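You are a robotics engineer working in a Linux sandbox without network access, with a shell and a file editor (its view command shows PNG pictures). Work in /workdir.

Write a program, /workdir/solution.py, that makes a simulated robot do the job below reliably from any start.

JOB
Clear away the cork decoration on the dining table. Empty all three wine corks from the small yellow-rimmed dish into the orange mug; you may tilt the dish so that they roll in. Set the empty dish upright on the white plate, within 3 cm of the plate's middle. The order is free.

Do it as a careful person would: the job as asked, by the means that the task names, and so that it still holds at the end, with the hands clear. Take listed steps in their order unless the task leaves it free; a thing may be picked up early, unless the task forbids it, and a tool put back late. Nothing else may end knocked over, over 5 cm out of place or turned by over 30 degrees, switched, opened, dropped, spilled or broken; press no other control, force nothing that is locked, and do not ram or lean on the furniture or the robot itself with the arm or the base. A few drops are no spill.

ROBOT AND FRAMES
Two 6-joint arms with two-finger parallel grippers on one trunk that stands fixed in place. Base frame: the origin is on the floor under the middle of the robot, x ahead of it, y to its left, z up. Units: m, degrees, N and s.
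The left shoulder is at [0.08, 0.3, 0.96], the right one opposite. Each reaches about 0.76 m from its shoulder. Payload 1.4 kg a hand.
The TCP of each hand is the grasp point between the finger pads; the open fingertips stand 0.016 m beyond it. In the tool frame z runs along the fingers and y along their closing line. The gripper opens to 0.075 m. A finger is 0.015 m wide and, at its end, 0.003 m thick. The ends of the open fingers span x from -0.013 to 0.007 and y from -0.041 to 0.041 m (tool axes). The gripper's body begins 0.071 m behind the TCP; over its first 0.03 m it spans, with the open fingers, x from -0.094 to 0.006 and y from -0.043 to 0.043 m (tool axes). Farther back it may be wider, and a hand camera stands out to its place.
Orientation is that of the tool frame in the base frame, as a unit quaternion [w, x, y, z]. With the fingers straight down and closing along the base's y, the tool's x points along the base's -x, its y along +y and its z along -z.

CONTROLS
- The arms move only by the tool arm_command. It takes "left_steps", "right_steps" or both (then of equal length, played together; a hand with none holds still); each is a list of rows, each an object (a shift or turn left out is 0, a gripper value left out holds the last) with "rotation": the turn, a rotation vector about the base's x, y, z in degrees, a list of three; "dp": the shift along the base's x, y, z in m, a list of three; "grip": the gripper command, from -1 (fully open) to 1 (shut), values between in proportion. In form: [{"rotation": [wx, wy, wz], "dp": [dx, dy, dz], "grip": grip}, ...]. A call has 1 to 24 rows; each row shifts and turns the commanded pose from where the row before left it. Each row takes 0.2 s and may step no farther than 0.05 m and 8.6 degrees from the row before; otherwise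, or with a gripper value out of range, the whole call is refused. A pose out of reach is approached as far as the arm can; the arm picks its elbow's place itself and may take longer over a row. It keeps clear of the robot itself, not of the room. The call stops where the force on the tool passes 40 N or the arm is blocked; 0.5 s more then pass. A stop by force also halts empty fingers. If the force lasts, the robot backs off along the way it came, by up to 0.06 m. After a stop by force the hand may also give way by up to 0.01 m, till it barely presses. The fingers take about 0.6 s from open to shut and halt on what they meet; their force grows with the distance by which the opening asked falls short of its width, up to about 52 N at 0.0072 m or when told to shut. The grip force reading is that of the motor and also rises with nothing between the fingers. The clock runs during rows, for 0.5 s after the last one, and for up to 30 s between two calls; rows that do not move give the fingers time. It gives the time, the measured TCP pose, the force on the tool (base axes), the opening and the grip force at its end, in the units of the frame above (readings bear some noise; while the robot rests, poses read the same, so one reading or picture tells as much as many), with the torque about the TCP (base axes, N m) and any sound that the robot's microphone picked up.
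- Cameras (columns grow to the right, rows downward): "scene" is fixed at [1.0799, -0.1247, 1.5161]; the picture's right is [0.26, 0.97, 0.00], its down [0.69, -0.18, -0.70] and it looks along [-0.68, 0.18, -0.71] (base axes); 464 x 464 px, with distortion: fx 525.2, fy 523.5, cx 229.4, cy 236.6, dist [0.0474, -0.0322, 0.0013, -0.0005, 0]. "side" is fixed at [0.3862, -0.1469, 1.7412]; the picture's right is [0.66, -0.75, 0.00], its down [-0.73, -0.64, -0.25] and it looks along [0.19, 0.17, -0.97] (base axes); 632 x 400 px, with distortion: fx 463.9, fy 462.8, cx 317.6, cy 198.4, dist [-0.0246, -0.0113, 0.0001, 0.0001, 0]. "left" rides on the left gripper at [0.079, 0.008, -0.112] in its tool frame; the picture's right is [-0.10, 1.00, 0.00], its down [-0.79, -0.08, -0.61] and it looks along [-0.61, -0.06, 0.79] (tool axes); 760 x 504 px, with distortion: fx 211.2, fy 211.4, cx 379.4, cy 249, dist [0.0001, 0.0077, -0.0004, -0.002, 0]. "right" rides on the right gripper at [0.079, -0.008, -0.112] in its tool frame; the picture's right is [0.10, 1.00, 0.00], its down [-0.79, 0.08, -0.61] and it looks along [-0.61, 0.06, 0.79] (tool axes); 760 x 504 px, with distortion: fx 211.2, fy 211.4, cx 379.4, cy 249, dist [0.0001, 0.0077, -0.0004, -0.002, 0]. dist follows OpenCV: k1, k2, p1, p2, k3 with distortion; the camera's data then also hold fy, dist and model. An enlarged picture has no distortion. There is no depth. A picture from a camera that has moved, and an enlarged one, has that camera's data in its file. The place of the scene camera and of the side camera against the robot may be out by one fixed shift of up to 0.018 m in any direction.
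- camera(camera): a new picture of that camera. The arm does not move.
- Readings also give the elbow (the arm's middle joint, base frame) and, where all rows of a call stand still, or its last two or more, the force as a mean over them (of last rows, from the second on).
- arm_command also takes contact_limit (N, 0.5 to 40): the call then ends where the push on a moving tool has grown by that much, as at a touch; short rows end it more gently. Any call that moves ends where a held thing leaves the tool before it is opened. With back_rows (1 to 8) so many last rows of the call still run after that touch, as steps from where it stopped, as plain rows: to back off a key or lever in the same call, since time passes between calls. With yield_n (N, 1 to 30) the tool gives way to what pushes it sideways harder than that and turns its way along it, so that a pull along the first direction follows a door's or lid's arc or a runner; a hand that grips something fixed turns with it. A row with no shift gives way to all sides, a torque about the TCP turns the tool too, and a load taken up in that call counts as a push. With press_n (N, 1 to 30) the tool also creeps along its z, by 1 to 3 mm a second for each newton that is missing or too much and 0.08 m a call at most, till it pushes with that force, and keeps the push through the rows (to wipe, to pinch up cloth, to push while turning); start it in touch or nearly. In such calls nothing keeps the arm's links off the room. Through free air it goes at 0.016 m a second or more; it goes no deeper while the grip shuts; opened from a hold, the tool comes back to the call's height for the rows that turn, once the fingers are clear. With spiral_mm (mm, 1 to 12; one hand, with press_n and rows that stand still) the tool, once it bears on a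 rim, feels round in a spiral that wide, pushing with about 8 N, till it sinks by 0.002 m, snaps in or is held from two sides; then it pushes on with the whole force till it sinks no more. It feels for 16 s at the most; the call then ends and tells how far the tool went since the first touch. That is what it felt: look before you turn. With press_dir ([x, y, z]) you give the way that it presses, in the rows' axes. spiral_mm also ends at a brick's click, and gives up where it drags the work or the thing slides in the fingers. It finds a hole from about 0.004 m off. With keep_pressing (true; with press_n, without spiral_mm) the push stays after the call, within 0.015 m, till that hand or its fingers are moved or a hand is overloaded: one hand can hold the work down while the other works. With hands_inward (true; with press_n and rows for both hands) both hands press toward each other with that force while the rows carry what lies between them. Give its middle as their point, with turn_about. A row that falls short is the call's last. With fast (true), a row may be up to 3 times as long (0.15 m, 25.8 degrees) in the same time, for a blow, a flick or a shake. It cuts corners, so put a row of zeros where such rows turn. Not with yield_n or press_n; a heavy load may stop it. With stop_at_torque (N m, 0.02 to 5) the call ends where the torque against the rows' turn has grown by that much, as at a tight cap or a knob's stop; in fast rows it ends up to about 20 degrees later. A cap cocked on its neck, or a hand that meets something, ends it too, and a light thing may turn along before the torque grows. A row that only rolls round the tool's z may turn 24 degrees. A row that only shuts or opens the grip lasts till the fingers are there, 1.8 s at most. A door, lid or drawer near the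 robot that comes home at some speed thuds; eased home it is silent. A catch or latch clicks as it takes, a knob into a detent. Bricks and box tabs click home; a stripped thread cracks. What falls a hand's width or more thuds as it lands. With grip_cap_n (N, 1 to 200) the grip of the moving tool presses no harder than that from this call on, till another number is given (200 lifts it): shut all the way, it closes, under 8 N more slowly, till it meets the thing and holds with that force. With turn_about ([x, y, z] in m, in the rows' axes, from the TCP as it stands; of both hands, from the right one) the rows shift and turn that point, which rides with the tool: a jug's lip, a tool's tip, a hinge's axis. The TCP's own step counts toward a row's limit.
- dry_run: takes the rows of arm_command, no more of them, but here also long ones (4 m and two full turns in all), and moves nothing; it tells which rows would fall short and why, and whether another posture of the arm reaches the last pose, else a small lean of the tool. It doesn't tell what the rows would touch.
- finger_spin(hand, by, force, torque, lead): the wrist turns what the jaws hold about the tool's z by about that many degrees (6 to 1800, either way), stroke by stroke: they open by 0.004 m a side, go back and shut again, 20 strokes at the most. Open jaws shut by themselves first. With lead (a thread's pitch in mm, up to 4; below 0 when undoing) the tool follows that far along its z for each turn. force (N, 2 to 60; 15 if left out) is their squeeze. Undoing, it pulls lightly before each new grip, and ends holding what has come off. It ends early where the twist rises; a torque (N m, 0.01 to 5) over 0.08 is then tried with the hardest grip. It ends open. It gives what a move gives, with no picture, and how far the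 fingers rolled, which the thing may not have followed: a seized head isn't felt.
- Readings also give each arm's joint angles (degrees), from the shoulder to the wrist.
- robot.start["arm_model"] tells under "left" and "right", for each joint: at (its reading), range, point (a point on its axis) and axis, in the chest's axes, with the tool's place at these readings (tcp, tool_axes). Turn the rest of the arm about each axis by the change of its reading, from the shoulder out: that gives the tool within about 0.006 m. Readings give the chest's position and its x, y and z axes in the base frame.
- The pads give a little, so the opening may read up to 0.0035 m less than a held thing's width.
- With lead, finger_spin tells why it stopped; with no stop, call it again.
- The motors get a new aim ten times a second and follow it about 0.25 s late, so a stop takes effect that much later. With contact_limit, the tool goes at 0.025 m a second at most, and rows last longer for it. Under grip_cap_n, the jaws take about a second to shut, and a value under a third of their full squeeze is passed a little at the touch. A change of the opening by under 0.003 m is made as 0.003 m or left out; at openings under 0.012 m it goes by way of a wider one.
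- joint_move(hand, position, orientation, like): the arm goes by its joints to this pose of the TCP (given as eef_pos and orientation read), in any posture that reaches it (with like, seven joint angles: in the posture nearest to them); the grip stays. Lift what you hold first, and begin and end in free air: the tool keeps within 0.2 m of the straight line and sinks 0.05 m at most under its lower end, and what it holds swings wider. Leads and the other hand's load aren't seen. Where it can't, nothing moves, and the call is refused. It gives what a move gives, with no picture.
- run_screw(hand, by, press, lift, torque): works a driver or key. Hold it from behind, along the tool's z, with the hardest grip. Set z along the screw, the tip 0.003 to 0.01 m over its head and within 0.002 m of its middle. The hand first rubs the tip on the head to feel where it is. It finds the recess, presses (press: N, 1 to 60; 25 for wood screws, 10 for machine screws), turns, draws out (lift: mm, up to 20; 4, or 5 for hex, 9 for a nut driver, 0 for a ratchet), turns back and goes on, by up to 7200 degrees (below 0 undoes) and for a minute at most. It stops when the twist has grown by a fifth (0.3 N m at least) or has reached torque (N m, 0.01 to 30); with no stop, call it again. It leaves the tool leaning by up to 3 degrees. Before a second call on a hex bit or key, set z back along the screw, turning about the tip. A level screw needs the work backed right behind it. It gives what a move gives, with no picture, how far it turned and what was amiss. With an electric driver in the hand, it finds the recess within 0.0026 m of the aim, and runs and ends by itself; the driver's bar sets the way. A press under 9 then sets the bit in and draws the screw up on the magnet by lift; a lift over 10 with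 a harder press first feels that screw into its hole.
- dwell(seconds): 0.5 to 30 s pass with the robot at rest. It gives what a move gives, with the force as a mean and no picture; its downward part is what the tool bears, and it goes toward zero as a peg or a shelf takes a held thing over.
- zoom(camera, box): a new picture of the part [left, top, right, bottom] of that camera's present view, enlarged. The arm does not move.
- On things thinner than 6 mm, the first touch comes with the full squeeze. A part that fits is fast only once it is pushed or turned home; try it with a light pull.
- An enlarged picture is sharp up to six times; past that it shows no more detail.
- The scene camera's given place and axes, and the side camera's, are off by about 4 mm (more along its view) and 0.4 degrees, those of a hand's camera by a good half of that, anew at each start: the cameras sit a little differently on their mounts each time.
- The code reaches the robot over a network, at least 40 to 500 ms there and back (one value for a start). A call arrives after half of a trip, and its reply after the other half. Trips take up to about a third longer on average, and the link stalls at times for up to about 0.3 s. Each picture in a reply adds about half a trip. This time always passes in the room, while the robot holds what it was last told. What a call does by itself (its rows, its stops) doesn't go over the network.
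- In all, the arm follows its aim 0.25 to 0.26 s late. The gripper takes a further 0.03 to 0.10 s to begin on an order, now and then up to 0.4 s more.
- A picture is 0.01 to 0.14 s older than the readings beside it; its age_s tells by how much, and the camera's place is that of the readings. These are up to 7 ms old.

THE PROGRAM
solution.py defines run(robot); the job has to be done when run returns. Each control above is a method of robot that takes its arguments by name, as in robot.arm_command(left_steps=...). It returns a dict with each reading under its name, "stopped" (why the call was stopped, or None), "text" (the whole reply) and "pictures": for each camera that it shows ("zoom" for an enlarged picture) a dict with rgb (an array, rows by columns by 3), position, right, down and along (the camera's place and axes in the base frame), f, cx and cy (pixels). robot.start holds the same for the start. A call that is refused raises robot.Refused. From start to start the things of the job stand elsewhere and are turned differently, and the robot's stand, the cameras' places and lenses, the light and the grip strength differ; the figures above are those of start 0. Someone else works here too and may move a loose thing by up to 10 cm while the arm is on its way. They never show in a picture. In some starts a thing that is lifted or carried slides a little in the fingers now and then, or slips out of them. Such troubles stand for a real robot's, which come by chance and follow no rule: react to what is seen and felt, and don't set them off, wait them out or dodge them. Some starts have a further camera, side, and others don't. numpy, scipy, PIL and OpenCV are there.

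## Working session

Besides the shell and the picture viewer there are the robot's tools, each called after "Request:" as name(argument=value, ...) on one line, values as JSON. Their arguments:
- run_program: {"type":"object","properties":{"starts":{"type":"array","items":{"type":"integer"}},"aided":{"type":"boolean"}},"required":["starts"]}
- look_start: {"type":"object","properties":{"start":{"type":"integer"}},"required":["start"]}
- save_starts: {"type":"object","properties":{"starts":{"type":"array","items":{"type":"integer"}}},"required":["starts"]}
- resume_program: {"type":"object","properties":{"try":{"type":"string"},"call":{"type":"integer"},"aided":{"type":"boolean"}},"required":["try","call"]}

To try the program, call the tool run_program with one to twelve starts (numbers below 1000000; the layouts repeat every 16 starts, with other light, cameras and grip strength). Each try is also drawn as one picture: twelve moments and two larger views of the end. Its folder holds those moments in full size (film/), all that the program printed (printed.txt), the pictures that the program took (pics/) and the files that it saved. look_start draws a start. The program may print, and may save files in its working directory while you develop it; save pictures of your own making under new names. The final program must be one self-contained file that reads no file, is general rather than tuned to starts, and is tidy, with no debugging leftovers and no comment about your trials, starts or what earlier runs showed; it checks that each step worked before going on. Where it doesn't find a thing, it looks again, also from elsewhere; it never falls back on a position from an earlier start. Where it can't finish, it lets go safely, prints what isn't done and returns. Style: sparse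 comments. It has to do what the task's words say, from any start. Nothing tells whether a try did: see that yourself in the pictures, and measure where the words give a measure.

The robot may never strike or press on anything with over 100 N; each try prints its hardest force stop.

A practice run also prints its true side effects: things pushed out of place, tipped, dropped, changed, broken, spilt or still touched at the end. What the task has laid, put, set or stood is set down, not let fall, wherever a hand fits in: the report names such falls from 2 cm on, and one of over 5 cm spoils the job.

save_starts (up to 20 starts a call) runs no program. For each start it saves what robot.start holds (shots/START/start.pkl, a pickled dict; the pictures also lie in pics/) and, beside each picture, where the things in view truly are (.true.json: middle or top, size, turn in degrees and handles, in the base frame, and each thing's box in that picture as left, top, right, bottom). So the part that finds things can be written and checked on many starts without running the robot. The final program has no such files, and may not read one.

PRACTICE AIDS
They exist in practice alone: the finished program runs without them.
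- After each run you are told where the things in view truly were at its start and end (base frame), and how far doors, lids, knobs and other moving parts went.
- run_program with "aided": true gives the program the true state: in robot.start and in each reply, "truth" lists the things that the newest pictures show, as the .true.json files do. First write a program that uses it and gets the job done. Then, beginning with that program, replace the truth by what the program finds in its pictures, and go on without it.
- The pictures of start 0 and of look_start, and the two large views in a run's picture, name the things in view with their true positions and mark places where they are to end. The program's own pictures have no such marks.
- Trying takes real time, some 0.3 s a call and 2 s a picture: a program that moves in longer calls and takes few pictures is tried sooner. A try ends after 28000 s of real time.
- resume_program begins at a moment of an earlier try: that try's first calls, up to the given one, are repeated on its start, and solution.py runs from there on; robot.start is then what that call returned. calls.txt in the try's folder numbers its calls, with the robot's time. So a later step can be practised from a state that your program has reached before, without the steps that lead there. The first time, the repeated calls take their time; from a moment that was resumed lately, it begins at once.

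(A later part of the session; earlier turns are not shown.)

```bash
cd /workdir; sed -n 420,830p solution.py
```

```text
    return np.array(axes)


def possible_corks(silhouettes, centres, axes, floor):
    """The poses, out of all given centres and axes, that stay within every silhouette and over the floor."""
    def room(points):
        return np.min([s.room(points) for s in silhouettes] + [points[..., 2] - floor(points)], 0)

    centres = centres[room(centres) > CORK_RADIUS - 0.003]
    centres, axes = np.repeat(centres, len(axes), 0), np.tile(axes, (len(centres), 1))
    for sign in (1, -1):
        keep = room(centres + sign * (CORK_HALF - 0.005) * axes) > 0.002
        centres, axes = centres[keep], axes[keep]
    first, second = across(axes)
    excess = np.zeros(len(centres))
    for sign, angle in product((1, -1), np.arange(6) * np.pi / 3):
        edge = centres + sign * CORK_HALF * axes + CORK_RADIUS * (np.cos(angle) * first + np.sin(angle) * second)
        excess += np.minimum(room(edge), 0) ** 2
        keep = excess < 0.009 ** 2
        centres, axes, first, second, excess = (a[keep] for a in (centres, axes, first, second, excess))
    return centres, axes


def refine_corks(corks, silhouettes, floor):
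    """Fit the corks to the outlines; returns them and the misfit as a share of the cork area."""
    border = np.vstack([s.border() for s in silhouettes])
    rays, is_cork = (np.concatenate(part) for part in zip(*(s.sparse(3) for s in silhouettes)))
    border, sign = border[::2], np.where(is_cork, 1, -1)
    start = np.array([c.centre for c in corks])
    axes = np.array([c.axis for c in corks])
    first, second = across(axes)

    def unpack(x):
        x = x.reshape(-1, 5)
        return start + x[:, :3], unit(axes + (x[:, 3:4] * first + x[:, 4:] * second) / CORK_HALF)

    def misfit(x):
        centres, directions = unpack(x)
        ends = np.stack([centres + s * (CORK_HALF - 0.006) * directions for s in (-1, -0.5, 0, 0.5, 1)], 1)
        parts = [ray_gap(border, centres, directions).min(0),
                 np.maximum(sign * ray_gap(rays, centres, directions).min(0), 0),
                 np.minimum(ends[..., 2] - floor(ends) - CORK_RADIUS + 0.002, 0).ravel() * 3, 0.1 * x]
        for i in range(len(corks)):
            gaps = Cork(centres[i], directions[i]).distance(np.delete(ends[:, 1:4], i, 0))
            parts.append(3 * np.minimum(gaps - CORK_RADIUS + 0.001, 0).ravel())
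        return np.concatenate(parts)

    fit = least_squares(misfit, np.zeros(5 * len(corks)), loss="soft_l1", f_scale=0.0007, x_scale=0.001,
                        max_nfev=25, ftol=1e-3, gtol=None)
    centres, axes = unpack(fit.x)
    wrong = np.clip(sign * ray_gap(rays, centres, axes).min(0) / 0.0015, 0, 1).sum()
    return [Cork(*pose) for pose in zip(centres, axes)], wrong / max(is_cork.sum(), 1)


def fit_corks(silhouettes, centres, axes, floor, most):
    """The fewest corks that explain the silhouettes, and the share left unexplained."""
    rays, is_cork = (np.concatenate(part) for part in zip(*(s.sparse(4) for s in silhouettes)))
    if is_cork.sum() < 14 * len(silhouettes):
        return [], 0.0
    centres, axes = possible_corks(silhouettes, centres, axes, floor)
    if not len(centres):
        return [], 1.0
    random = np.random.default_rng(0)
    pick = random.permutation(len(centres))[:16000]
    centres, axes = centres[pick], axes[pick]
    hits = np.vstack([ray_gap(rays, centres[i:i + 500], axes[i:i + 500]) < 0 for i in range(0, len(pick), 500)])
    cover, cost = hits[:, is_cork].astype(np.float32), hits[:, ~is_cork].sum(1)
    cores = np.stack([centres + s * (CORK_HALF - CORK_RADIUS) * axes for s in (-1, 0, 1)], 1)

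    def gains(others):
        gain = cover @ (1 - cover[others].max(0, initial=0)) - cost
        for i in others:
            gap = Cork(centres[i], axes[i]).distance(cores).min(1)
            gain = gain - 5e3 * np.maximum(CORK_RADIUS - 0.003 - gap, 0)
        return gain

    best = [], 1.0
    for count in range(1, most + 1):
        sets = {}
        for _ in range(1 if count == 1 else 24):
            chosen = list(random.integers(len(centres), size=count - 1))
            for _ in range(3 * count):
                others = chosen[len(chosen) + 1 - count:]
                gain = gains(others)
                chosen = others + [int(gain.argmax())]
            sets[tuple(sorted(chosen))] = gain.max() + cover[others].max(0, initial=0).sum() - cost[others].sum()
        ranked = sorted(sets, key=sets.get, reverse=True)
        if count < most and sets[ranked[0]] < 0.7 * is_cork.sum():
            continue
        fits = [refine_corks([Cork(centres[i], axes[i]) for i in chosen], silhouettes, floor) for chosen in ranked[:4]]
        fit = min(fits, key=lambda f: f[1])
        if fit[1] < 0.7 * best[1]:
            best = fit
        if best[1] < 0.04:
            break
    return best


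def dish_silhouette(view, dish, hidden):
    """The corks against the dish's white inside; None where the dish is not in clear view."""
    radius = RIMS["dish"][0]
    seen = Silhouette(view, dish, radius)
    reach = norm(seen.points - dish)
    seen.known &= (reach < radius - max(0.0012, 2 / view.scale(dish))) & ~hidden(seen.eye, seen.points)
    tint, blue = view.sample(view.tint, seen.pixels), view.sample(view.blue, seen.pixels)
    gripper = np.uint8((tint < 0.12) & (blue < 0.4 * np.percentile(blue, 95)))
    gripper = cv2.morphologyEx(gripper, cv2.MORPH_OPEN, np.ones((4, 4), np.uint8))
    seen.known &= cv2.dilate(gripper, np.ones((9, 9), np.uint8)) == 0
    if seen.known.sum() < 0.6 * (reach < radius).sum():
        return None
    white = np.percentile(tint[seen.known], 25)
    cork = seen.known & (tint > white + 0.14)
    seen.cork = cv2.morphologyEx(cork.astype(np.uint8), cv2.MORPH_OPEN, np.ones((3, 3), np.uint8)) > 0
    return seen


def corks_in_dish(silhouettes, dish):
    """The corks in the dish and the misfit; a picture that contradicts the others is left out."""
    table = dish[2] - RIMS["dish"][1]
    side = np.arange(-0.04, 0.0401, 0.0025)
    offsets = grid(side, side, np.arange(0.0175, 0.05, 0.003))
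    centres = offsets[norm(offsets[:, :2]) < 0.041] + [dish[0], dish[1], table]

    def floor(points):
        return table + np.interp(norm(points[..., :2] - dish[:2]), *BOWL_INNER.T) - 0.001

    fits = [fit_corks(silhouettes, centres, cork_axes(90), floor, CORKS)]
    if fits[0][1] > 0.05 and len(silhouettes) > 2:
        fits += [fit_corks(some, centres, cork_axes(90), floor, CORKS)
                 for some in combinations(silhouettes, len(silhouettes) - 1)]
    return min(fits, key=lambda fit: fit[1])


class Outlines:
    """How well one picture shows a cork's outline in any pose, whatever lies behind it."""

    ARC, STRAIGHT = np.radians([25, 70, 110, 155]), np.linspace(0.8, -0.8, 5) * CORK_HALF
    HALF = np.array([[CORK_RADIUS * np.cos(a), CORK_RADIUS * np.sin(a), CORK_HALF] for a in ARC]
                    + [[-CORK_RADIUS, 0, s] for s in STRAIGHT])
    POINTS = np.vstack([HALF, -HALF])
    TANGENTS = np.array(2 * ([[-np.sin(a), np.cos(a), 0] for a in ARC] + [[0, 0, 1]] * len(STRAIGHT)))

    def __init__(self, view, near, blur):
        self.view, width = view, blur * view.scale(near)
        light = np.log(cv2.GaussianBlur(view.rgb[..., 1], (0, 0), max(width, 0.3)) + 10)
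        self.slope = np.stack(np.gradient(light)[::-1], -1) * max(width, 0.8)
        self.brown = (view.tint > 0.2) & (view.yellow > 0.36) & (view.yellow < 0.75)

    def at(self, image, pixels):
        column, row = np.moveaxis(np.clip(np.rint(pixels), 0, self.view.size - 1).astype(int), -1, 0)
        return image[row, column]

    def score(self, centres, axes):
        sight = unit(centres - self.view.place)
        side = unit(np.cross(axes, sight) + 1e-6)
        bulge = np.cross(side, axes)
        bulge *= -np.sign((bulge * sight).sum(1) * (axes * sight).sum(1) + 1e-9)[:, None]
        basis = np.stack([side, bulge, axes], 1)
        pixels = self.view.project(centres[:, None] + self.POINTS @ basis)
        tangent = unit(self.view.project(centres[:, None] + (self.POINTS + 0.002 * self.TANGENTS) @ basis) - pixels)
        slope = self.at(self.slope, pixels)
        edge = np.abs((slope * tangent[..., ::-1]) @ [1, -1]) - np.abs((slope * tangent).sum(-1))
        brown = self.at(self.brown, 0.5 * (pixels + pixels.mean(1, keepdims=True))).mean(1)
        return np.clip(edge / 0.05, 0, 1).mean(1) * brown ** 2 * self.view.shows(pixels).mean(1)


def agreement(outlines, centres, axes):
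    """The mean score of cork poses over all pictures but the worst, if there are more than two."""
    scores = np.sort([picture.score(centres, axes) for picture in outlines], 0)
    return scores[int(len(outlines) > 2):].mean(0)


def seek_cork(outlines, cork, span):
    """Shift a cork on its level and turn it about the vertical till it fits best; returns it and its score."""
    steps = grid(*[np.linspace(-1, 1, 9)] * 2, np.linspace(-1, 1, 5))
    for reach, angle in ((span, 16), (span / 3, 6)):
        centres, axes = cork.centre + steps * [reach, reach, 0], turn(steps[:, 2:] * angle * UP) @ cork.axis
        scores = agreement(outlines, centres, axes)
        cork = Cork(centres[scores.argmax()], axes[scores.argmax()])
    return cork, scores.max()


def new_corks(views, first_views, ground):
    """Lying or standing corks on these points of the ground that the pictures suggest and the first ones don't."""
    now, first = ([Outlines(view, ground.mean(0), 0.002) for view in group] for group in (views, first_views))
    poses = [(CORK_RADIUS * UP, axis) for axis in circle(1, 20)[:10]] + [(CORK_HALF * UP, UP)]
    scores = np.array([agreement(now, ground + rise, np.tile(axis, (len(ground), 1))) for rise, axis in poses])
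    while scores.max() > 0.45:
        pose, place = np.unravel_index(scores.argmax(), scores.shape)
        cork, score = seek_cork(now, Cork(ground[place] + poses[pose][0], poses[pose][1]), 0.003)
        if score > seek_cork(first, cork, 0.004)[1] + 0.2:
            yield cork
        scores[:, norm(ground - ground[place]) < 0.02] = 0


# ---------------------------------------------------------------- shapes and reach

class Turned:
    """Signed distance from a round body that stands on the table."""

    CELL = 0.0005

    def __init__(self, profile):
        solid = np.zeros((500, 400), np.uint8)
        cv2.fillPoly(solid, [np.round((np.asarray(profile) + [0, 0.03]) / self.CELL).astype(np.int32)], 1)
        self.field = self.CELL * (cv2.distanceTransform(1 - solid, cv2.DIST_L2, 5)
                                  - cv2.distanceTransform(solid, cv2.DIST_L2, 5))

    def distance(self, offsets):
        row = np.clip((offsets[..., 2] + 0.03) / self.CELL + 0.5, 0, 499).astype(int)
        column = np.minimum(np.hypot(offsets[..., 0], offsets[..., 1]) / self.CELL + 0.5, 399).astype(int)
        return self.field[row, column]


BODIES = {
    "dish": Turned(np.vstack([BOWL_INNER, BOWL_OUTER[::-1]])),
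    "mug": Turned([[0, 0], [0.0385, 0], [0.0385, 0.09], [0.034, 0.09], [0.034, 0.045], [0, 0.045]]),
    "plate": Turned([[0, 0], [0.055, 0], [0.09, 0.018], *PLATE_TOP[::-1]]),
    "glass": Turned([[0, 0], [0.036, 0], [0.036, 0.1], [0, 0.1]]),
}
TALL = ("mug", "glass")
BEARINGS = circle(1, 36)


def onto_level(eye, point, height):
    return eye + (point - eye) * (height - eye[2]) / (point[2] - eye[2])


class Table:
    """Where the things stand."""

    def __init__(self):
        self.height = USUAL_TABLE_HEIGHT
        self.foot = {}
        self.handles = BEARINGS
        self.dish_tilt = np.eye(3)

    def rim(self, name):
        return self.foot[name] + RIMS[name][1] * (self.dish_tilt[:, 2] if name == "dish" else UP)

    def rims(self, *names):
        return {name: self.rim(name) for name in names if name in self.foot}

    def dish_at_plate(self):
        return "plate" in self.foot and norm((self.foot["dish"] - self.foot["plate"])[:2]) < 0.14

    def dish_upright(self):
        return self.dish_tilt[2, 2] > np.cos(np.radians(10))

    def dish_placed(self):
        return self.dish_upright() and norm((self.foot["dish"] - self.foot["plate"])[:2]) < 0.022

    def offset(self, name, eye, centre):
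        """How far a rim seen from an eye lies from where the thing was, taken to stand on the table."""
        if name not in self.foot:
            return np.inf
        return norm(onto_level(eye, centre, self.height + RIMS[name][1]) - self.rim(name))

    def ground(self, radius=0.36):
        """Points on the table and the plate, all around the dish and the mug."""
        side = np.arange(-radius, radius, 0.004)
        offsets = grid(side, side, [0.0])
        points = (self.foot["dish"] + self.foot["mug"]) / 2 + offsets[norm(offsets) < radius]
        points[:, 2] = self.height + np.interp(norm((points - self.foot["plate"])[:, :2]), *PLATE_TOP.T, right=0)
        return points[np.minimum(*(norm((points - self.foot[name])[:, :2]) for name in ("dish", "mug"))) > 0.046]

    def landmarks(self, eye, names):
        """The rims, out of those named, that are level and not mostly hidden from an eye."""
        rims = {}
        for name, centre in self.rims(*names).items():
            if name == "glass" or name == "dish" and self.dish_at_plate():
                continue
            if name == "mug" or self.hidden(eye, centre + circle(RIMS[name][0], 16), ("mug",)).mean() < 0.5:
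                rims[name] = centre
        return rims

    def distance(self, points, names):
        gap = np.full(points.shape[:-1], 1.0)
        for name in names:
            if name == "top":
                gap = np.minimum(gap, points[..., 2] - self.height)
            elif name in self.foot:
                offsets = points - self.foot[name]
                gap = np.minimum(gap, BODIES[name].distance(offsets @ self.dish_tilt if name == "dish" else offsets))
                if name == "mug":
                    gap = np.minimum(gap, self.handle_distance(offsets))
        return gap

    def handle_distance(self, offsets):
        along = (offsets @ self.handles.T).max(-1)
        aside = np.sqrt(np.maximum(norm(offsets[..., :2]) ** 2 - along ** 2, 0))
        flat = corner_distance(np.abs(along - 0.057) - 0.02, aside - 0.012)
        return corner_distance(flat, offsets[..., 2] - 0.083)

    def hidden(self, eyes, points, names=TALL):
        """Whether a tall thing stands between each eye and point."""
        sight = unit(eyes - points)
        steps = np.arange(0.01, 0.2, 0.006).reshape((-1,) + (1,) * sight.ndim)
        return self.distance(points + steps * sight, names).min(0) < 0.003


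# Sections of a finger in the tool frame: z, x from, x to, thickness.
FINGER = np.array([[0.016, -0.003, 0.005, 0.003], [0.008, -0.008, 0.007, 0.004], [0, -0.013, 0.008, 0.005],
                   [-0.015, -0.024, 0.008, 0.009], [-0.03, -0.038, 0.008, 0.016], [-0.045, -0.056, 0.008, 0.021],
                   [-0.06, -0.088, 0.008, 0.024], [-0.075, -0.09, 0.008, 0.024]])
FINGER_POINTS = np.array([
    [x, y, z] for z in (0.016, 0.012, 0.007, 0.001, -0.006, -0.014, -0.023, -0.034, -0.046, -0.06, -0.075)
    for low, high, thick in [[np.interp(-z, -FINGER[:, 0], FINGER[:, k]) for k in (1, 2, 3)]]
    for x in np.linspace(low, high, 3 if z > -0.02 else 4) for y in (0, thick)])
BODY_POINTS = np.vstack([
    grid(np.linspace(-0.094, 0.008, 4), np.linspace(-0.05, 0.05, 4), [-0.072, -0.095]),
    *[circle(radius, 10) + [-0.044, 0, z] for radius, z in ((0.035, -0.12), (0.06, -0.15), (0.06, -0.19))],
    grid([0.072, 0.1], [-0.02, 0.02], [-0.105, -0.135]), grid([0.01, 0.03, 0.05], [0.0], [-0.122])])
CAMERA = np.array([0.079, 0.0, -0.112])
WIDEST = 0.075


def finger_points(opening):
    one = FINGER_POINTS + [0, opening / 2, 0]
    return np.vstack([one, one * [1, -1, 1]])


def hand_points(opening):
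    return np.vstack([finger_points(opening), BODY_POINTS])


def placed(points, places, axes):
    """Tool-frame points at each of the poses."""
    return places[..., None, :] + points @ np.swapaxes(axes, -1, -2)


def frames(y, z):
    return np.stack([np.cross(y, z), y, z], -1)


def leaning(heading, pitch, roll, lean=0):
    """Tool axes: fingers down, tipped outward by pitch along the heading, sideways by lean, and rolled."""
    angles = np.stack(np.broadcast_arrays(heading, 180 - np.asarray(pitch), lean, roll), -1)
    spin = Rotation.from_euler("ZYX", angles[..., :3], degrees=True).as_matrix()
    return spin @ turn(angles[..., 3:] * UP)


class Linkage:
    """An arm's kinematics: heading, three pitch joints, wrist yaw and roll, in degrees."""

    def __init__(self, model, chest):
        point, axis = np.array(model["point"]) + chest, np.array(model["axis"])
        tcp, tool = np.array(model["tcp"]) + chest, np.array(model["tool_axes"]).T
        wrist = point[6] + axis[6] * ((point[5] - point[6]) @ axis[6])
        self.base = np.array([*point[0][:2], point[1][2]])
        self.offset = norm(point[1] - self.base)
        self.links = norm(np.diff([point[1], point[3], point[4], wrist], axis=0))
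        self.wrist = (wrist - tcp) @ tool
        ranges = np.array(model["range"])[[0, 1, 3, 4, 5, 6]]
        self.limits = ranges - ranges.mean(1, keepdims=True)
        pitch_zero = np.array(model["at"])[[1, 3, 4]] - self.joints(tcp, tool)[1:4]
        self.limits[1:4] = ranges[1:4] - pitch_zero[:, None]
        self.limits[2, 0] = 18

    def heading(self, point):
        return np.degrees(np.arctan2(point[..., 1] - self.base[1], point[..., 0] - self.base[0]))

    def joints(self, places, axes):
        wrist = places + axes @ self.wrist
        heading = self.heading(wrist)
        local = turn(-heading[..., None] * UP) @ axes
        pitch = np.arctan2(local[..., 0, 2], local[..., 2, 2]) % (2 * np.pi)
        yaw, roll = -np.arcsin(np.clip(local[..., 1, 2], -1, 1)), np.arctan2(local[..., 1, 0], local[..., 1, 1])
        upper, fore, short = self.links
        out = norm((wrist - self.base)[..., :2]) - self.offset - short * np.sin(pitch)
        rise = wrist[..., 2] - self.base[2] - short * np.cos(pitch)
        bend = np.arccos(np.clip((out ** 2 + rise ** 2 - upper ** 2 - fore ** 2) / (2 * upper * fore), -1, 1))
        shoulder = np.arctan2(out, rise) - np.arctan2(fore * np.sin(bend), upper + fore * np.cos(bend))
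        return np.stack([heading, *np.degrees([shoulder, bend, pitch - shoulder - bend, yaw, roll])], -1)

    def pose(self, joints):
        pitches = np.cumsum(joints[..., 1:4], -1)
        axes = leaning(joints[..., 0], 180 - pitches[..., 2], joints[..., 5], joints[..., 4])
        out, heading = self.offset + np.sin(np.radians(pitches)) @ self.links, np.radians(joints[..., 0])
        wrist = np.stack([out * np.cos(heading), out * np.sin(heading), np.cos(np.radians(pitches)) @ self.links], -1)
        return self.base + wrist - axes @ self.wrist, axes

    def margin(self, places, axes):
        """Degrees left to the nearest joint limit or to a stretched elbow."""
        joints = self.joints(places, axes)
        return np.minimum(joints - self.limits[:, 0], self.limits[:, 1] - joints).min(-1)


# ---------------------------------------------------------------- plans

STANDOFF = 0.035
TRAVEL = 0.15


@dataclass
class Plan:
    score: float
    hand: object
    place: np.ndarray
    axes: np.ndarray
    opening: float
    aim: object = None

    def back(self, distance):
        return self.place - distance * self.axes[:, 2]


def over(places, height):
    return np.concatenate([places[..., :2], np.maximum(places[..., 2:], height)], -1)
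```

```bash
cd /workdir; sed -n 830,1240p solution.py
```

```text
def way_in(table, places, axes, standoff=STANDOFF):
    """TCP places from a grasp back along the fingers and then up to travel height."""
    backs = [places - share * standoff * axes[..., 2] for share in (0, 0.3, 0.6, 1)]
    top = over(backs[-1], table.height + TRAVEL)
    return np.stack(backs + [backs[-1] + share * (top - backs[-1]) for share in (0.25, 0.5, 1)])


def reach_score(hand, way, axes):
    margin = np.min([hand.margin(places, axes) for places in (way[0], way[3], way[-1])], 0)
    return np.where(margin > 5, -0.12 * np.maximum(22 - margin, 0), -np.inf)


def room_score(gap):
    """Marks for the distance from things that the hand must not touch."""
    return np.where(gap > 0.004, -300 * np.maximum(0.02 - gap, 0), -np.inf)


def sight_score(table, places, axes, point):
    """Marks for how well the hand camera sees what lies around a point."""
    eyes = places + axes @ CAMERA
    covered = table.hidden(eyes[:, None], point + circle(RIMS["dish"][0], 8)).mean(1)
    return -6 * covered - 15 * np.maximum(0.5 - unit(eyes - point)[:, 2], 0)


def novelty(hand, places, axes, tried):
    """A deduction for a hand that has failed, the more so in a like pose."""
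    marks = np.zeros(len(places))
    for plan in tried:
        alike = (norm(places - plan.place) < 0.012) & (np.einsum("nij,ij->n", axes, plan.axes) > 2.75)
        marks -= (plan.hand is hand) + 3 * alike
    return marks


def plan_cork(hand, table, corks, index, tried):
    """The best grasp of one cork by one hand, across its middle or by its two ends."""
    cork, others = corks[index], corks[:index] + corks[index + 1:]
    pitch, lean = grid(np.arange(-5, 56, 5.0), np.arange(-30, 31, 7.5)).T
    fingers = leaning(hand.linkage.heading(cork.centre), pitch, 0, lean)[..., 2]
    fingers = fingers[np.abs(fingers @ cork.axis) < 0.995]
    sideways = unit(np.cross(fingers, cork.axis))
    endways = np.cross(cork.axis, sideways)
    endways = endways[np.unique(np.round(endways @ across(cork.axis)[0] / 0.06), return_index=True)[1]]
    kinds = [(frames(sign * sideways, fingers), 2 * CORK_RADIUS, slide, gap, 0.007)
             for sign, slide, gap in product((1, -1), (-0.007, 0, 0.007), (0.0045, 0.008))]
    kinds += [(frames(sign * np.tile(cork.axis, (len(endways), 1)), endways), 2 * CORK_HALF, 0, gap, short)
              for sign, gap, short in product((1, -1), (0.0045, 0.007), (0.007, 0.01))]
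    pinned = sum(other.distance(cork.surface() + 0.008 * UP).min() < -0.003 for other in others)
    best = None
    for axes, width, slide, gap, short in kinds:
        places = cork.centre + slide * cork.axis - axes @ [0, 0, short]
        score = reach_score(hand, way_in(table, places, axes), axes)
        keep = np.isfinite(score) & (axes[:, 2, 2] < -0.5)
        if not keep.any():
            continue
        places, axes, score = places[keep], axes[keep], score[keep]
        way, opening = way_in(table, places, axes), width + 2 * gap
        tips = placed(finger_points(opening), way[:3], axes)
        firm = table.distance(tips, ("dish", "plate", "top")).min((0, 2))
        loose = np.min([np.ones(len(places))] + [other.distance(tips).min((0, 2)) for other in others], 0)
        score += room_score(np.minimum(table.distance(placed(hand_points(opening), way, axes), TALL).min((0, 2)),
                                       table.distance(placed(BODY_POINTS, places, axes), ("dish", "top")).min(1)))
        score -= 700 * np.maximum(0.004 - firm, 0) + 400 * (0.008 - gap)
        score -= 500 * np.maximum(0.005 - loose, 0) + 700 * np.maximum(-loose, 0)
        score -= 4 * (1 + axes[:, 2, 2]) + 3 * axes[:, 2, 1] ** 2
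        score -= 100 * abs(slide) + 300 * (short - 0.007) + 6 * pinned
        score += sight_score(table, way[3], axes, cork.centre + 0.01 * UP) + novelty(hand, places, axes, tried)
        k = score.argmax()
        if np.isfinite(score[k]) and (best is None or score[k] > best.score):
            best = Plan(score[k], hand, places[k], axes[k], opening, (cork, width))
    return best


def load_of(plan, corks):
    """The cork aimed at and any neighbour that the same grasp may catch by its ends, in the tool frame."""
    cork, width = plan.aim
    jaws = placed(finger_points(width), plan.place, plan.axes)
    return [Cork((other.centre - plan.place) @ plan.axes, other.axis @ plan.axes) for other in corks
            if other is cork or abs(other.axis @ plan.axes[:, 1]) > 0.9 and other.distance(jaws).min() < 0.008]


def plan_drop(hand, table, load, width, tried):
    """The lowest clear pose that has the load in the middle of the mug's mouth."""
    rim, cargo = table.rim("mug"), np.vstack([cork.surface() for cork in load])
    pitch, lean, roll, rise = grid(np.arange(0, 71, 5.0), [-15, 0, 15], np.arange(-105, 106, 15.0),
                                   np.arange(-0.012, 0.025, 0.004)).T
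    axes = leaning(hand.linkage.heading(rim), pitch, roll, lean)
    places = rim + rise[:, None] * UP - axes @ cargo.mean(0)
    top = over(places, table.height + TRAVEL)
    margin = np.minimum(hand.margin(places, axes), hand.margin(top, axes))
    keep = margin > 5
    if not keep.any():
        return None
    places, axes, rise, roll, margin = (a[keep] for a in (places, axes, rise, roll, margin))
    opening = width + 0.008
    mouth = table.distance(placed(np.vstack([hand_points(opening), cargo]), places, axes), ("mug",)).min(1)
    score = room_score(table.distance(placed(hand_points(opening), places, axes), ("glass", "top")).min(1))
    score += np.where(mouth > 0.002, -1000 * np.maximum(0.007 - mouth, 0), -np.inf)
    score -= 150 * rise + 0.12 * np.maximum(22 - margin, 0) + 3 * (1 + axes[:, 2, 2]) + 3 * axes[:, 2, 1] ** 2
    score -= 15 * np.maximum(0.45 - unit(places + axes @ CAMERA - rim)[:, 2], 0)
    score += novelty(hand, places, axes, tried) - 0.006 * np.abs(roll - hand.joints()[5])
    k = score.argmax()
    return Plan(score[k], hand, places[k], axes[k], opening) if np.isfinite(score[k]) else None


WALL_SLOPE = 26.0
PINCH_OPEN, PINCH_RELEASE = 0.024, 0.018
RETREAT = 0.07


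def plan_setting(hand, table, offsets, axes):
    """For each hold on the level dish: the marks, TCP place and axes of its best pose on the plate."""
    best = np.full(len(axes), -np.inf), np.zeros_like(offsets), axes.copy()
    middle = table.foot["plate"] + WELL * UP
    inward = unit((hand.linkage.base - middle) * [1, 1, 0])
    for angle, short in product(np.arange(-90, 91, 7.5), (0, 0.007, 0.014)):
        spin = turn(angle * UP)
        places, turned = middle + short * inward + offsets @ spin.T, spin @ axes
        way = way_in(table, places, turned, RETREAT)
        score = reach_score(hand, way, turned) - 0.01 * abs(angle) - 12000 * short ** 2
        good = np.flatnonzero(score > best[0])
        if not len(good):
            continue
        points = placed(hand_points(PINCH_RELEASE), np.vstack([way[:, good], [places[good] + 0.03 * UP]]), turned[good])
        score[good] += room_score(table.distance(points, TALL).min((0, 2)))
        score[good] += room_score(0.11 - (points - middle)[..., 0].max((0, 2)))
        score[good] -= 700 * np.maximum(0.004 - table.distance(points[0], ("plate", "top")).min(1), 0)
        better = score > best[0]
        for kept, new in zip(best, (score, places, turned)):
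            kept[better] = new[better]
    return best


def pinch_axes(out, slope, swing, sign):
    """Tool axes with the pads flat on a wall that leans outward by the slope, swung in the wall's plane."""
    slope, swing = np.radians(slope)[..., None], np.radians(swing)[:, None]
    down, face = -np.sin(slope) * out - np.cos(slope) * UP, np.cos(slope) * out - np.sin(slope) * UP
    return frames(sign[:, None] * face, np.cos(swing) * down + np.sin(swing) * np.cross(UP, out))


def plan_dish(hand, table, tried):
    """The best pinch on the dish's wall that also lets this hand set it on the plate."""
    foot, tilt = table.foot["dish"], table.dish_tilt
    bearing, misfit, swing, sign = grid(np.arange(-105, 106, 7.5) + 180 + hand.linkage.heading(foot),
                                        [-8, 0, 8, 16], np.arange(-45, 46, 15.0), [1, -1]).T
    out = np.stack([np.cos(np.radians(bearing)), np.sin(np.radians(bearing)), 0 * bearing], 1)
    axes, held = tilt @ pinch_axes(out, WALL_SLOPE + misfit, swing, sign), pinch_axes(out, WALL_SLOPE, swing, sign)
    wall = 0.0437 * out + 0.021 * UP
    places, offsets = foot + wall @ tilt.T - 0.006 * axes[..., 2], wall - 0.006 * held[..., 2]
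    score = reach_score(hand, way_in(table, places, axes), axes) - 0.15 * np.abs(misfit) - 0.0006 * swing ** 2
    keep = np.isfinite(score)
    if not keep.any():
        return None
    places, axes, offsets, held, score = (a[keep] for a in (places, axes, offsets, held, score))
    way = way_in(table, places, axes)
    points = placed(hand_points(PINCH_OPEN), np.vstack([way, [places + 0.04 * UP]]), axes)
    score += room_score(table.distance(points, TALL).min((0, 2)))
    score -= 700 * np.maximum(0.004 - table.distance(points[0], ("plate", "top")).min(1), 0)
    score += sight_score(table, way[3], axes, table.rim("dish")) + novelty(hand, places, axes, tried)
    keep = np.argsort(-score)[:250]
    score = score[keep] + plan_setting(hand, table, offsets[keep], held[keep])[0]
    k = keep[score.argmax()]
    return Plan(score.max(), hand, places[k], axes[k], PINCH_OPEN) if np.isfinite(score.max()) else None


def plan_carry(hand, table, offset, axes, start, setting):
    """The lowest clear way for the level dish from its foot's place to over the setting: TCP places and axes."""
    share = np.linspace(0, 1, 13)[:, None]
    spins = turn(share * turn_of(setting.axes @ axes.T))
    end = setting.place - spins[-1] @ offset
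    aside = unit(np.cross(UP, end - start))
    body = np.vstack([circle(radius, 12) + z * UP for radius, z in BOWL_OUTER[1::2]])
    best, most = None, -np.inf
    for height, bow in product((0.035, 0.07, 0.125), (0, 0.03, -0.03, 0.06, -0.06, 0.1, -0.1)):
        feet = start + share * (end - start) + bow * np.sin(np.pi * share) * aside
        feet[:, 2] = table.height + height
        places, turned = feet + spins @ offset, spins @ axes
        points = np.concatenate([placed(hand_points(0.004), places, turned), feet[:, None] + body], 1)
        gaps = table.distance(points, TALL).min(1)
        score = -400 * max(min(0.022, gaps[0], gaps[-1]) - gaps.min(), 0) - 60 * height - 5 * abs(bow)
        score -= max(5 - hand.margin(places, turned).min(), 0)
        if score > most:
            best, most = list(zip(places, turned)), score
    return best


# ---------------------------------------------------------------- cameras and hands

class Setback(Exception):
    """A step did not go as planned; the job looks again and goes on from what it sees."""


class Camera:
    """A camera and the correction that brings its pictures into line with the table."""

    def __init__(self, robot, name, table):
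        self.robot, self.name, self.table = robot, name, table
        self.pivot = np.array(robot.start["pictures"][name]["position"], float)
        self.gains = white_balance(robot.start["pictures"][name]["rgb"])
        self.spin, self.shift = np.eye(3), np.zeros(3)
        self.registered = False

    def doubt(self):
        """How far the correction may be out, in metres and degrees; None once it is final."""
        return None if self.registered else (0.012, 0.5)

    def corrected(self, picture):
        view = View(picture, self.gains)
        view.place = self.pivot + self.shift + self.spin @ (view.place - self.pivot)
        view.axes = self.spin @ view.axes
        return view

    def look(self):
        return self.corrected(self.robot.camera(camera=self.name)["pictures"][self.name])

    def closeup(self, view, centre, radius):
        """An enlarged picture of a level disc; the view itself if the disc is hardly in it."""
        outline = view.project(centre + circle(radius + 0.012))
        if view.shows(outline).mean() < 0.5:
            return view
        low, high = np.maximum(outline.min(0), 0), np.minimum(outline.max(0), view.size)
        box = [int(value) for value in (*low, *high)]
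        return self.corrected(self.robot.zoom(camera=self.name, box=box)["pictures"]["zoom"])

    def confirm(self, view, name, rim):
        """The rim as an enlarged picture shows it, or None if it turns out to be something else."""
        if name == "glass":
            return rim
        close = self.closeup(view, rim.centre, RIMS[name][0])
        rim = fit_rim([close], name, rim.centre, 0.02, rim.normal)
        fits = rim.share > (0.55 if name == "mug" else 0.4)
        return rim if fits and right_thing(close, name, rim, leeway=0) else None

    def register(self, view, names=RIMS):
        """Correct this camera and its view by the known rims; returns the names of those it matched."""
        rims, pivot = list(self.table.landmarks(view.place, names).items()), self.pivot + self.shift
        spin, shift, shares = np.eye(3), np.zeros(3), {}
        for first in range(len(rims)):
            match = match_rims(view, dict(rims[first:] + rims[:first]), pivot, *self.doubt())
            if sum(match[2].values()) > sum(shares.values()):
                spin, shift, shares = match
            if len(shares) == len(rims):
                break
        view.place, view.axes = pivot + shift + spin @ (view.place - pivot), spin @ view.axes
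        self.spin, self.shift = spin @ self.spin, self.shift + shift
        self.registered |= len(shares) > 1
        return list(shares)


class Hand(Camera):
    """An arm. Its camera's correction also turns the pose that it reads into its true pose."""

    def __init__(self, robot, name, table):
        super().__init__(robot, name, table)
        self.linkage = Linkage(robot.start["arm_model"][name], np.array(robot.start["chest position"]))
        self.gripping = False
        self.note(robot.start)

    def doubt(self):
        return (0.006, 1.8) if self.registered else (0.012, 3.5)

    def note(self, reply):
        w, x, y, z = reply[f"{self.name}_orientation"]
        self.read_axes = Rotation.from_quat([x, y, z, w]).as_matrix()
        self.pivot = np.array(reply[f"{self.name}_eef_pos"], float)
        self.width = reply[f"{self.name}_grip_width"]

    @property
    def place(self):
        return self.pivot + self.shift

    @property
    def axes(self):
        return self.spin @ self.read_axes

    def joints(self):
        return self.linkage.joints(self.pivot, self.read_axes)

    def margin(self, places, axes):
        return self.linkage.margin(places - self.shift, self.spin.T @ axes)

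    def command(self, rows, **options):
        for first in range(0, len(rows), 24):
            reply = self.robot.arm_command(**{f"{self.name}_steps": rows[first:first + 24]}, **options)
            self.note(reply)
            if reply["stopped"]:
                raise Setback(f"{self.name} hand: {reply['stopped']}")

    def go(self, *poses, stride=0.025):
        """Move through TCP poses in rows no longer than the stride."""
        rows, place, axes = [], self.place, self.axes
        for next_place, next_axes in poses:
            shift, spin = next_place - place, turn_of(next_axes @ axes.T) @ self.spin
            count = int(np.ceil(max(norm(shift) / stride, norm(spin) / (280 * stride), 1)))
            rows += [{"dp": (shift / count).tolist(), "rotation": (spin / count).tolist()}] * count
            place, axes = next_place, next_axes
        self.command(rows)

    def ease(self, place, axes, direction, spare=0.012):
        """Close in on a pose along a direction, in ever shorter moves that never turn back.

        Friction leaves each move some millimetres undone; spare limits how much is made up in all.
        """
        budget = (place - self.place) @ direction + spare
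        while (left := (place - self.place) @ direction) > 0.001 and budget > 0:
            step = min(max(0.45 * left, 0.003), left, 0.012)
            self.go((place - (left - step) * direction, axes), stride=0.003)
            budget -= max(step, 0.002)

    def lower(self, place, axes):
        """Come straight down to a pose from travel height."""
        self.go((over(place, self.place[2]), axes), (place + 0.022 * UP, axes), stride=0.012)
        self.ease(place, axes, -UP)
        if norm(self.place - place) > 0.02:
            raise Setback(f"the {self.name} hand has fallen short")

    def rise(self):
        height = self.table.height + TRAVEL
        for _ in range(2):
            if self.place[2] < height - 0.008:
                self.go((over(self.place, height + 0.005), self.axes), stride=0.015)

    def travel(self, place, axes):
        """Go over the things, by the joints, to above a pose."""
        self.rise()
        height = self.table.height + TRAVEL
        start, end = self.joints(), self.linkage.joints(over(place, height) - self.shift, self.spin.T @ axes)
        count = int(max(np.abs(end - start).max() / 5, norm(over(place, height) - self.place) / 0.02)) + 1
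        places, turned = self.linkage.pose(np.linspace(start, end, count + 1)[1:])
        self.go(*zip(over(places + self.shift, height), self.spin @ turned), stride=0.03)

    def park(self, inward=12, radius=0.34):
        """Wait high and near the shoulder, with the camera on the table."""
        heading = -inward * np.sign(self.linkage.base[1])
        place = self.linkage.base + turn(heading * UP) @ [radius, 0, 0]
        place[2] = self.table.height + 0.3
        if norm(place - self.pivot) > 0.03:
            self.travel(place + self.shift, self.spin @ leaning(heading, 38, 0))

    def withdraw(self, distance):
        """Back out along the fingers, then rise."""
        place, axes = self.place, self.axes
        self.ease(place - 0.025 * axes[:, 2], axes, -axes[:, 2], 0.02)
        self.go((place - distance * axes[:, 2], axes), stride=0.012)
        self.rise()

    def holds(self, width, give=0.007):
        self.command([{}])
        return max(width - give, 0.0015) < self.width < width + 0.006

    def open(self, opening):
        self.gripping = False
        self.command([{"grip": float(np.clip(1 - 2 * opening / WIDEST, -1, 1))}])

    def shut(self, force):
        self.gripping = True
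        self.command([{"grip": 1.0}, {}, {}, {}], grip_cap_n=force)


# ---------------------------------------------------------------- looking

WORKSPACE = np.array([0.6, 0.05, 0.0]), 0.42
STANCES = ((12, 0.34), (35, 0.38), (-10, 0.45))
ASIDE = (-12, 0.34)
NEEDED = ("dish", "mug", "plate")


def crossing(eyes, points):
    """The point nearest to the sight lines from the eyes through the points."""
    sights = unit(np.array(points) - eyes)
    planes = np.eye(3) * 1.001 - sights[:, :, None] * sights[:, None]
    return np.linalg.solve(planes.sum(0), np.einsum("nij,nj->i", planes, points))


class Watch:
    """Keeps the table up to date from all cameras."""

    def __init__(self, robot):
        self.table = Table()
        self.fixed = [Camera(robot, name, self.table) for name in ("scene", "side") if name in robot.start["pictures"]]
        self.hands = [Hand(robot, name, self.table) for name in ("right", "left")]
        self.views, self.first_views, self.lost = {}, [], set(RIMS)

    def candidates(self, camera, view, name):
        """Likely rims near where the thing was and, if it is lost, anywhere; in the view, then in closer looks."""
        table, (middle, half), (radius, height) = self.table, WORKSPACE, RIMS[name]
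        searches = [(place, 0.14, [place]) for place in table.rims(name).values()]
        if name in self.lost:
            middle = middle + (table.height + height) * UP
            searches.append((middle, half, islice(rim_peaks(view, name, middle, half), 2)))
        for middle, half, spots in searches:
            yield from level_rims(view, name, middle, half)
            for spot in spots if name != "glass" else ():
                yield from level_rims(camera.closeup(view, spot, radius + 0.06), name, spot, 0.08)
        if name == "dish" and "plate" in table.foot:
            middle = table.foot["plate"] + (WELL + height) * UP
            rim = leaning_dish(camera.closeup(view, middle, 0.15), middle, 0.12)
            if rim.share > 0.5:
                yield rim

    def sight(self, camera, view, name):
        """The centre of a rim, or None; at a new place it has to be confirmed."""
        for rim in self.candidates(camera, view, name):
            if self.table.offset(name, view.place, rim.centre) < 0.002 or (rim := camera.confirm(view, name, rim)):
                return rim.centre
        return None

    def measure_height(self, camera, view):
        """The table's height, from the apparent size of a rim."""
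        for name in ("plate", "dish", "mug"):
            centre = self.sight(camera, view, name)
```

```bash
cd /workdir; sed -n 1240,1590p solution.py
```

```text
            centre = self.sight(camera, view, name)
            if centre is not None:
                self.table.height = centre[2] - RIMS[name][1]
                return True
        return False

    def locate(self, camera, view, name):
        centre, table, height = self.sight(camera, view, name), self.table, RIMS[name][1]
        if centre is not None and table.offset(name, view.place, centre) >= 0.002:
            table.foot[name] = onto_level(view.place, centre, table.height + height) - height * UP
            if name == "dish":
                table.dish_tilt = np.eye(3)
        return centre is not None

    def observe(self, names=tuple(RIMS)):
        """Find things anew with every camera; returns the names of those found."""
        found, self.views = [], {}
        for camera in self.fixed + self.hands:
            view = camera.look()
            if not self.table.foot:
                camera.registered = self.measure_height(camera, view)
            elif camera.doubt() and not camera.register(view, found) and not camera.registered:
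                continue
            self.views[camera] = view
            found += [name for name in names if name not in found and self.locate(camera, view, name)]
        self.lost = set(RIMS) - set(found)
        if "mug" in found:
            marks = sum(handle_marks(view, self.table.foot["mug"], BEARINGS) for view in self.views.values())
            self.table.handles = BEARINGS[marks > marks.max() - 0.25]
        return found

    def observe_from(self, stance):
        """Look with the hands out of the way; returns the names of the things that are needed but not found."""
        for hand in self.hands:
            hand.park(*stance)
        found = self.observe()
        return [name for name in NEEDED if name not in found]

    def survey(self):
        """Find the things and return the corks in the dish."""
        for stance in STANCES:
            missing = self.observe_from(stance)
            corks = None if missing else self.dish_corks()
            if corks is not None:
                self.first_views = self.first_views or list(self.views.values())
                return corks
        raise Setback(f"not found: {', '.join(missing or ['the corks'])}")

    def dish_closeups(self):
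        """Close views of the dish, each moved to have it at its place; on the plate its tilt is measured."""
        table, sightings = self.table, []
        dish, on_plate = table.rim("dish"), table.dish_at_plate()
        for camera, view in self.views.items():
            if table.hidden(view.place, dish + circle(RIMS["dish"][0], 16), ("mug",)).mean() < 0.4:
                close = camera.closeup(view, dish, RIMS["dish"][0] + 0.03 * on_plate)
                rim = (leaning_dish(close, dish + WELL * UP, 0.045) if on_plate
                       else fit_rim([close], "dish", seek_rim(close, "dish", dish, 0.012)[0], 0.01))
                sightings += [(close, rim)] if rim.share > 0.45 and right_colour(close, "dish", rim) else []
        if on_plate and sightings:
            centre = crossing([view.place for view, _ in sightings], [rim.centre for _, rim in sightings])
            normal = unit(np.median([rim.normal for _, rim in sightings], 0))
            table.dish_tilt, table.foot["dish"] = tipping(UP, normal), centre - RIMS["dish"][1] * normal
        for view, rim in sightings:
            view.place = view.place + table.rim("dish") - rim.centre
        return [view for view, _ in sightings]

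    def dish_corks(self):
        """The corks in the upright dish, or None if the pictures leave doubt."""
        views, dish = self.dish_closeups(), self.table.rim("dish")
        if len(views) > 1 and not self.table.dish_upright():
            return []
        silhouettes = [seen for view in views if (seen := dish_silhouette(view, dish, self.table.hidden))]
        if len(silhouettes) < 2:
            return None
        corks, misfit = corks_in_dish(silhouettes, dish)
        return corks if misfit < 0.12 else None

    def stray_corks(self, expected):
        """Corks outside the dish and the mug, confirmed in close views; if expected, sought from elsewhere too."""
        corks = []
        for stance in STANCES:
            if stance != STANCES[0]:
                self.observe_from(stance)
            for guess in islice(new_corks(self.views.values(), self.first_views, self.table.ground()), 6):
                outlines = [Outlines(camera.closeup(view, guess.centre, 0.035), guess.centre, 0.001)
                            for camera, view in self.views.items()]
                cork, score = seek_cork(outlines, guess, 0.006)
                if score > 0.62 and all(norm(cork.centre - other.centre) > 0.022 for other in corks):
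                    corks.append(cork)
            if corks or not expected:
                break
        return corks

    def check_unmoved(self, *names):
        for camera in self.fixed:
            view = camera.look()
            for name, known in self.table.rims(*names).items():
                rim = next(level_rims(view, name, known, 0.13), None) if camera.registered else None
                shifted = rim and norm(onto_level(view.place, rim.centre, known[2]) - known) > 0.009
                if shifted and camera.confirm(view, name, rim):
                    raise Setback(f"the {name} has moved")

    def align(self, hand, name, others=NEEDED):
        """Correct the hand's pose by its camera, exactly so at one rim, and return the view."""
        view = hand.look()
        if name not in hand.register(view, dict.fromkeys((name, *others))) and not hand.register(view, [name]):
            raise Setback(f"the {name} is not where it was")
        error = self.table.rim(name) - fit_rim([view], name, self.table.rim(name), 0.004).centre
        hand.shift, view.place = hand.shift + error, view.place + error
        return view

    @staticmethod
    def align_to_cork(hand, cork):
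        """Correct the hand's pose by its camera, exactly so at a stray cork."""
        view = hand.look()
        hand.register(view)
        seen, score = seek_cork([Outlines(view, cork.centre, 0.0012)], cork, 0.012)
        if score < 0.5:
            raise Setback("the cork is not where it was")
        hand.shift = hand.shift + cork.centre - seen.centre


# ---------------------------------------------------------------- the job

CORK_GRIP, DISH_GRIP = 20, 45
WALL = 0.006
LEANS = np.array([0, 5, -5, 10, -10])
ROUNDS, TRIES = 16, 3


def held_dish(view, hand, hold):
    """The rim of the dish in the hand, in the tool frame, found near an earlier estimate."""
    centre, normal = hand.axes @ hold.centre, hand.axes @ hold.normal
    steps = np.arange(-30, 31, 3.0)
    spins = turn(grid(steps, steps, steps[::2]))
    ring = centre + circle(RIMS["dish"][0], 40, normal)
    likeliest = spins[rim_score(view, "dish", hand.place + ring @ np.swapaxes(spins, 1, 2)).argmax()]
    rim = max((fit_rim([view], "dish", hand.place + spin @ centre, 0.005, spin @ normal, 8)
               for spin in (np.eye(3), likeliest)), key=lambda fit: fit.share)
    if rim.share < 0.4:
        raise Setback("the dish is not seen in the hand")
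    return Rim((rim.centre - hand.place) @ hand.axes, rim.normal @ hand.axes, rim.share)


def level_hold(hand, hold, lean=0):
    """The TCP's offset from the dish's foot and the tool axes that have it level, or the hand steeper by lean."""
    normal = hand.axes @ hold.normal
    axes = tipping(turn(lean * unit(np.cross(hand.axes[:, 2], normal))) @ normal, UP) @ hand.axes
    return axes @ (RIMS["dish"][1] * hold.normal - hold.centre), axes


class Job:
    def __init__(self, robot):
        self.watch = Watch(robot)
        self.table, self.hands = self.watch.table, self.watch.hands
        self.troubles = Setback, robot.Refused
        self.failed = []
        self.in_dish, self.in_mug, self.released = CORKS, 0, 0
        self.dish_done = False

    def reach(self, plan, stray=None):
        """Bring the open fingers around what the plan aims at."""
        hand, standoff = plan.hand, plan.back(STANDOFF)
        self.failed.append(plan)
        for idle in self.hands:
            if idle is not hand:
                idle.park(*ASIDE)
        hand.open(plan.opening)
        hand.travel(standoff, plan.axes)
        self.watch.check_unmoved(*RIMS)
        hand.register(hand.look())
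        hand.lower(standoff, plan.axes)
        self.watch.check_unmoved(*RIMS)
        if stray:
            self.watch.align_to_cork(hand, stray)
        else:
            self.watch.align(hand, "plate" if self.table.dish_at_plate() else "dish")
        hand.ease(plan.place, plan.axes, plan.axes[:, 2], 0.008)

    def grasp(self, plan, width, give, force):
        hand = plan.hand
        hand.shut(force)
        if not hand.holds(width, give):
            hand.open(plan.opening)
            hand.withdraw(STANDOFF)
            raise Setback("the fingers missed their hold")

    def choose_cork(self, corks):
        """The best grasp that can also bring its load to the mug, with that load; None if there is none."""
        options = []
        for hand, index in product(self.hands, range(len(corks))):
            plan = plan_cork(hand, self.table, corks, index, self.failed)
            if plan:
                load = load_of(plan, corks)
                drop = plan_drop(hand, self.table, load, plan.aim[1], self.failed)
                options += [(plan.score + drop.score, plan, load)] if drop else []
        return max(options, key=lambda option: option[0])[1:] if options else None

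    def move_cork(self, plan, load):
        hand, (cork, width) = plan.hand, plan.aim
        offset = plan.place - self.table.foot["dish"]
        self.reach(plan, None if self.in_dish else cork)
        self.grasp(plan, width, 0.003, CORK_GRIP)
        for _ in range(TRIES):
            try:
                self.drop_cork(hand, load, width)
                self.failed.clear()
                return
            except self.troubles as trouble:
                if not hand.holds(width):
                    raise Setback("the cork has slipped out") from trouble
                hand.rise()
                self.watch.observe()
        back = self.table.foot["dish"] + offset + 0.004 * UP if self.in_dish else plan.place + 0.003 * UP
        hand.travel(back, plan.axes)
        hand.register(hand.look())
        hand.lower(back, plan.axes)
        raise Setback("the cork could not be brought to the mug")

    def drop_cork(self, hand, load, width):
        plan = plan_drop(hand, self.table, load, width, self.failed)
        if plan is None:
            raise Setback("the mug is out of reach")
        self.failed.append(plan)
        hand.travel(plan.place, plan.axes)
        self.watch.check_unmoved("mug", "glass")
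        hand.register(hand.look(), ("mug", "plate"))
        hand.lower(plan.place + 0.025 * UP, plan.axes)
        self.watch.align(hand, "mug", ("plate",))
        hand.ease(plan.place, plan.axes, -UP, 0.006)
        self.watch.check_unmoved("mug")
        hand.register(hand.look(), ["mug"])
        if not hand.holds(width) or norm((hand.place - plan.place)[:2]) > 0.008:
            raise Setback("the cork is not over the mug")
        hand.open(plan.opening)
        self.released = len(load)
        hand.rise()

    def move_dish(self):
        table = self.table
        plans = [plan for hand in self.hands if (plan := plan_dish(hand, table, self.failed))]
        if not plans:
            raise Setback("the dish can't be reached")
        plan = max(plans, key=lambda plan: plan.score)
        hand = plan.hand
        self.reach(plan)
        hold = Rim((table.rim("dish") - hand.place) @ hand.axes, table.dish_tilt[:, 2] @ hand.axes)
        self.grasp(plan, WALL, WALL, DISH_GRIP)
        target = table.foot.pop("dish")
        try:
            hand.ease(hand.place + 0.015 * UP, hand.axes, UP, 0.02)
            for _ in range(TRIES):
                try:
                    hold = held_dish(hand.look(), hand, hold)
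                    target = self.set_dish(hand, hold)
                    break
                except self.troubles as trouble:
                    if not hand.holds(WALL):
                        raise Setback("the dish has slipped out") from trouble
                    self.watch.observe(("mug", "plate", "glass"))
            else:
                target = self.set_dish_anywhere(hand, hold)
            hand.open(PINCH_RELEASE)
            hand.withdraw(RETREAT)
        finally:
            table.foot["dish"] = target

    def set_dish(self, hand, hold):
        """Carry the dish low and level to the plate and lower it till it stands; returns its foot's place."""
        table = self.table
        holds = [level_hold(hand, hold, lean) for lean in LEANS]
        scores, places, turned = plan_setting(hand, table, *map(np.array, zip(*holds)))
        k = (scores - 0.8 * np.abs(LEANS)).argmax()
        if not np.isfinite(scores[k]):
            raise Setback("the plate is out of reach with this hold")
        (offset, axes), setting = holds[k], Plan(scores[k], hand, places[k], turned[k], PINCH_RELEASE)
        target = setting.place - setting.axes @ axes.T @ offset
        way = plan_carry(hand, table, offset, axes, hand.place - offset, setting)
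        hand.ease(*way[0], UP)
        for part in (way[1:3], way[3:8], way[8:]):
            hand.go(*part, stride=0.02)
        self.watch.check_unmoved("plate")
        for height, spare in ((0.01, 0.012), (-0.004, 0.005)):
            hold = held_dish(self.watch.align(hand, "plate"), hand, hold)
            offset, axes = level_hold(hand, hold, LEANS[k])
            hand.ease(target + offset + height * UP, axes, -UP, spare)
        hold = held_dish(self.watch.align(hand, "plate"), hand, hold)
        foot = hand.place + hand.axes @ (hold.centre - RIMS["dish"][1] * hold.normal)
        if foot[2] > target[2] + 0.005:
            raise Setback("the dish does not stand yet")
        return foot

    def set_dish_anywhere(self, hand, hold):
        """Lower the dish onto what lies under it."""
        offset, axes = level_hold(hand, hold)
        foot = (hand.place - offset) * [1, 1, 0] + self.table.height * UP
        while self.table.distance(foot + circle(BOWL_OUTER[1, 0], 12), ("plate",)).min() < 0:
            foot += 0.001 * UP
        hand.ease(foot + offset, axes, -UP)
        return foot

    def take_stock(self):
        """The corks to fetch next: those in the dish, or else any that have gone astray."""
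        corks = self.watch.survey()
        self.in_mug += np.clip(self.in_dish - len(corks), 0, self.released) if self.in_dish else self.released
        self.in_dish, self.released = len(corks), 0
        corks = corks or self.watch.stray_corks(self.in_mug < CORKS)
        self.in_mug = min(self.in_mug, CORKS - len(corks))
        return corks

    def step(self):
        """Do the next thing that the pictures ask for; False when there is none."""
        corks = self.take_stock()
        self.dish_done = self.table.dish_placed()
        if choice := self.choose_cork(corks):
            self.move_cork(*choice)
        elif not self.dish_done:
            self.move_dish()
        else:
            return False
        return True

    def free_hands(self):
        for hand in self.hands:
            if hand.place[2] < self.table.height + 0.07:
                if hand.gripping:
                    hand.open(max(hand.width, 0.01) + 0.008)
                hand.withdraw(STANDOFF)
            hand.rise()

    def run(self):
        for remaining in range(ROUNDS, -1, -1):
            try:
                self.free_hands()
                if not remaining or not self.step():
                    break
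            except self.troubles as trouble:
                print(f"Setback: {trouble}")
        if self.in_mug < CORKS:
            print(f"Not done: only {self.in_mug} of the {CORKS} corks are known to be in the mug.")
        if not self.dish_done:
            print("Not done: the dish was not seen upright in the middle of the plate.")


def run(robot):
    Job(robot).run()
```

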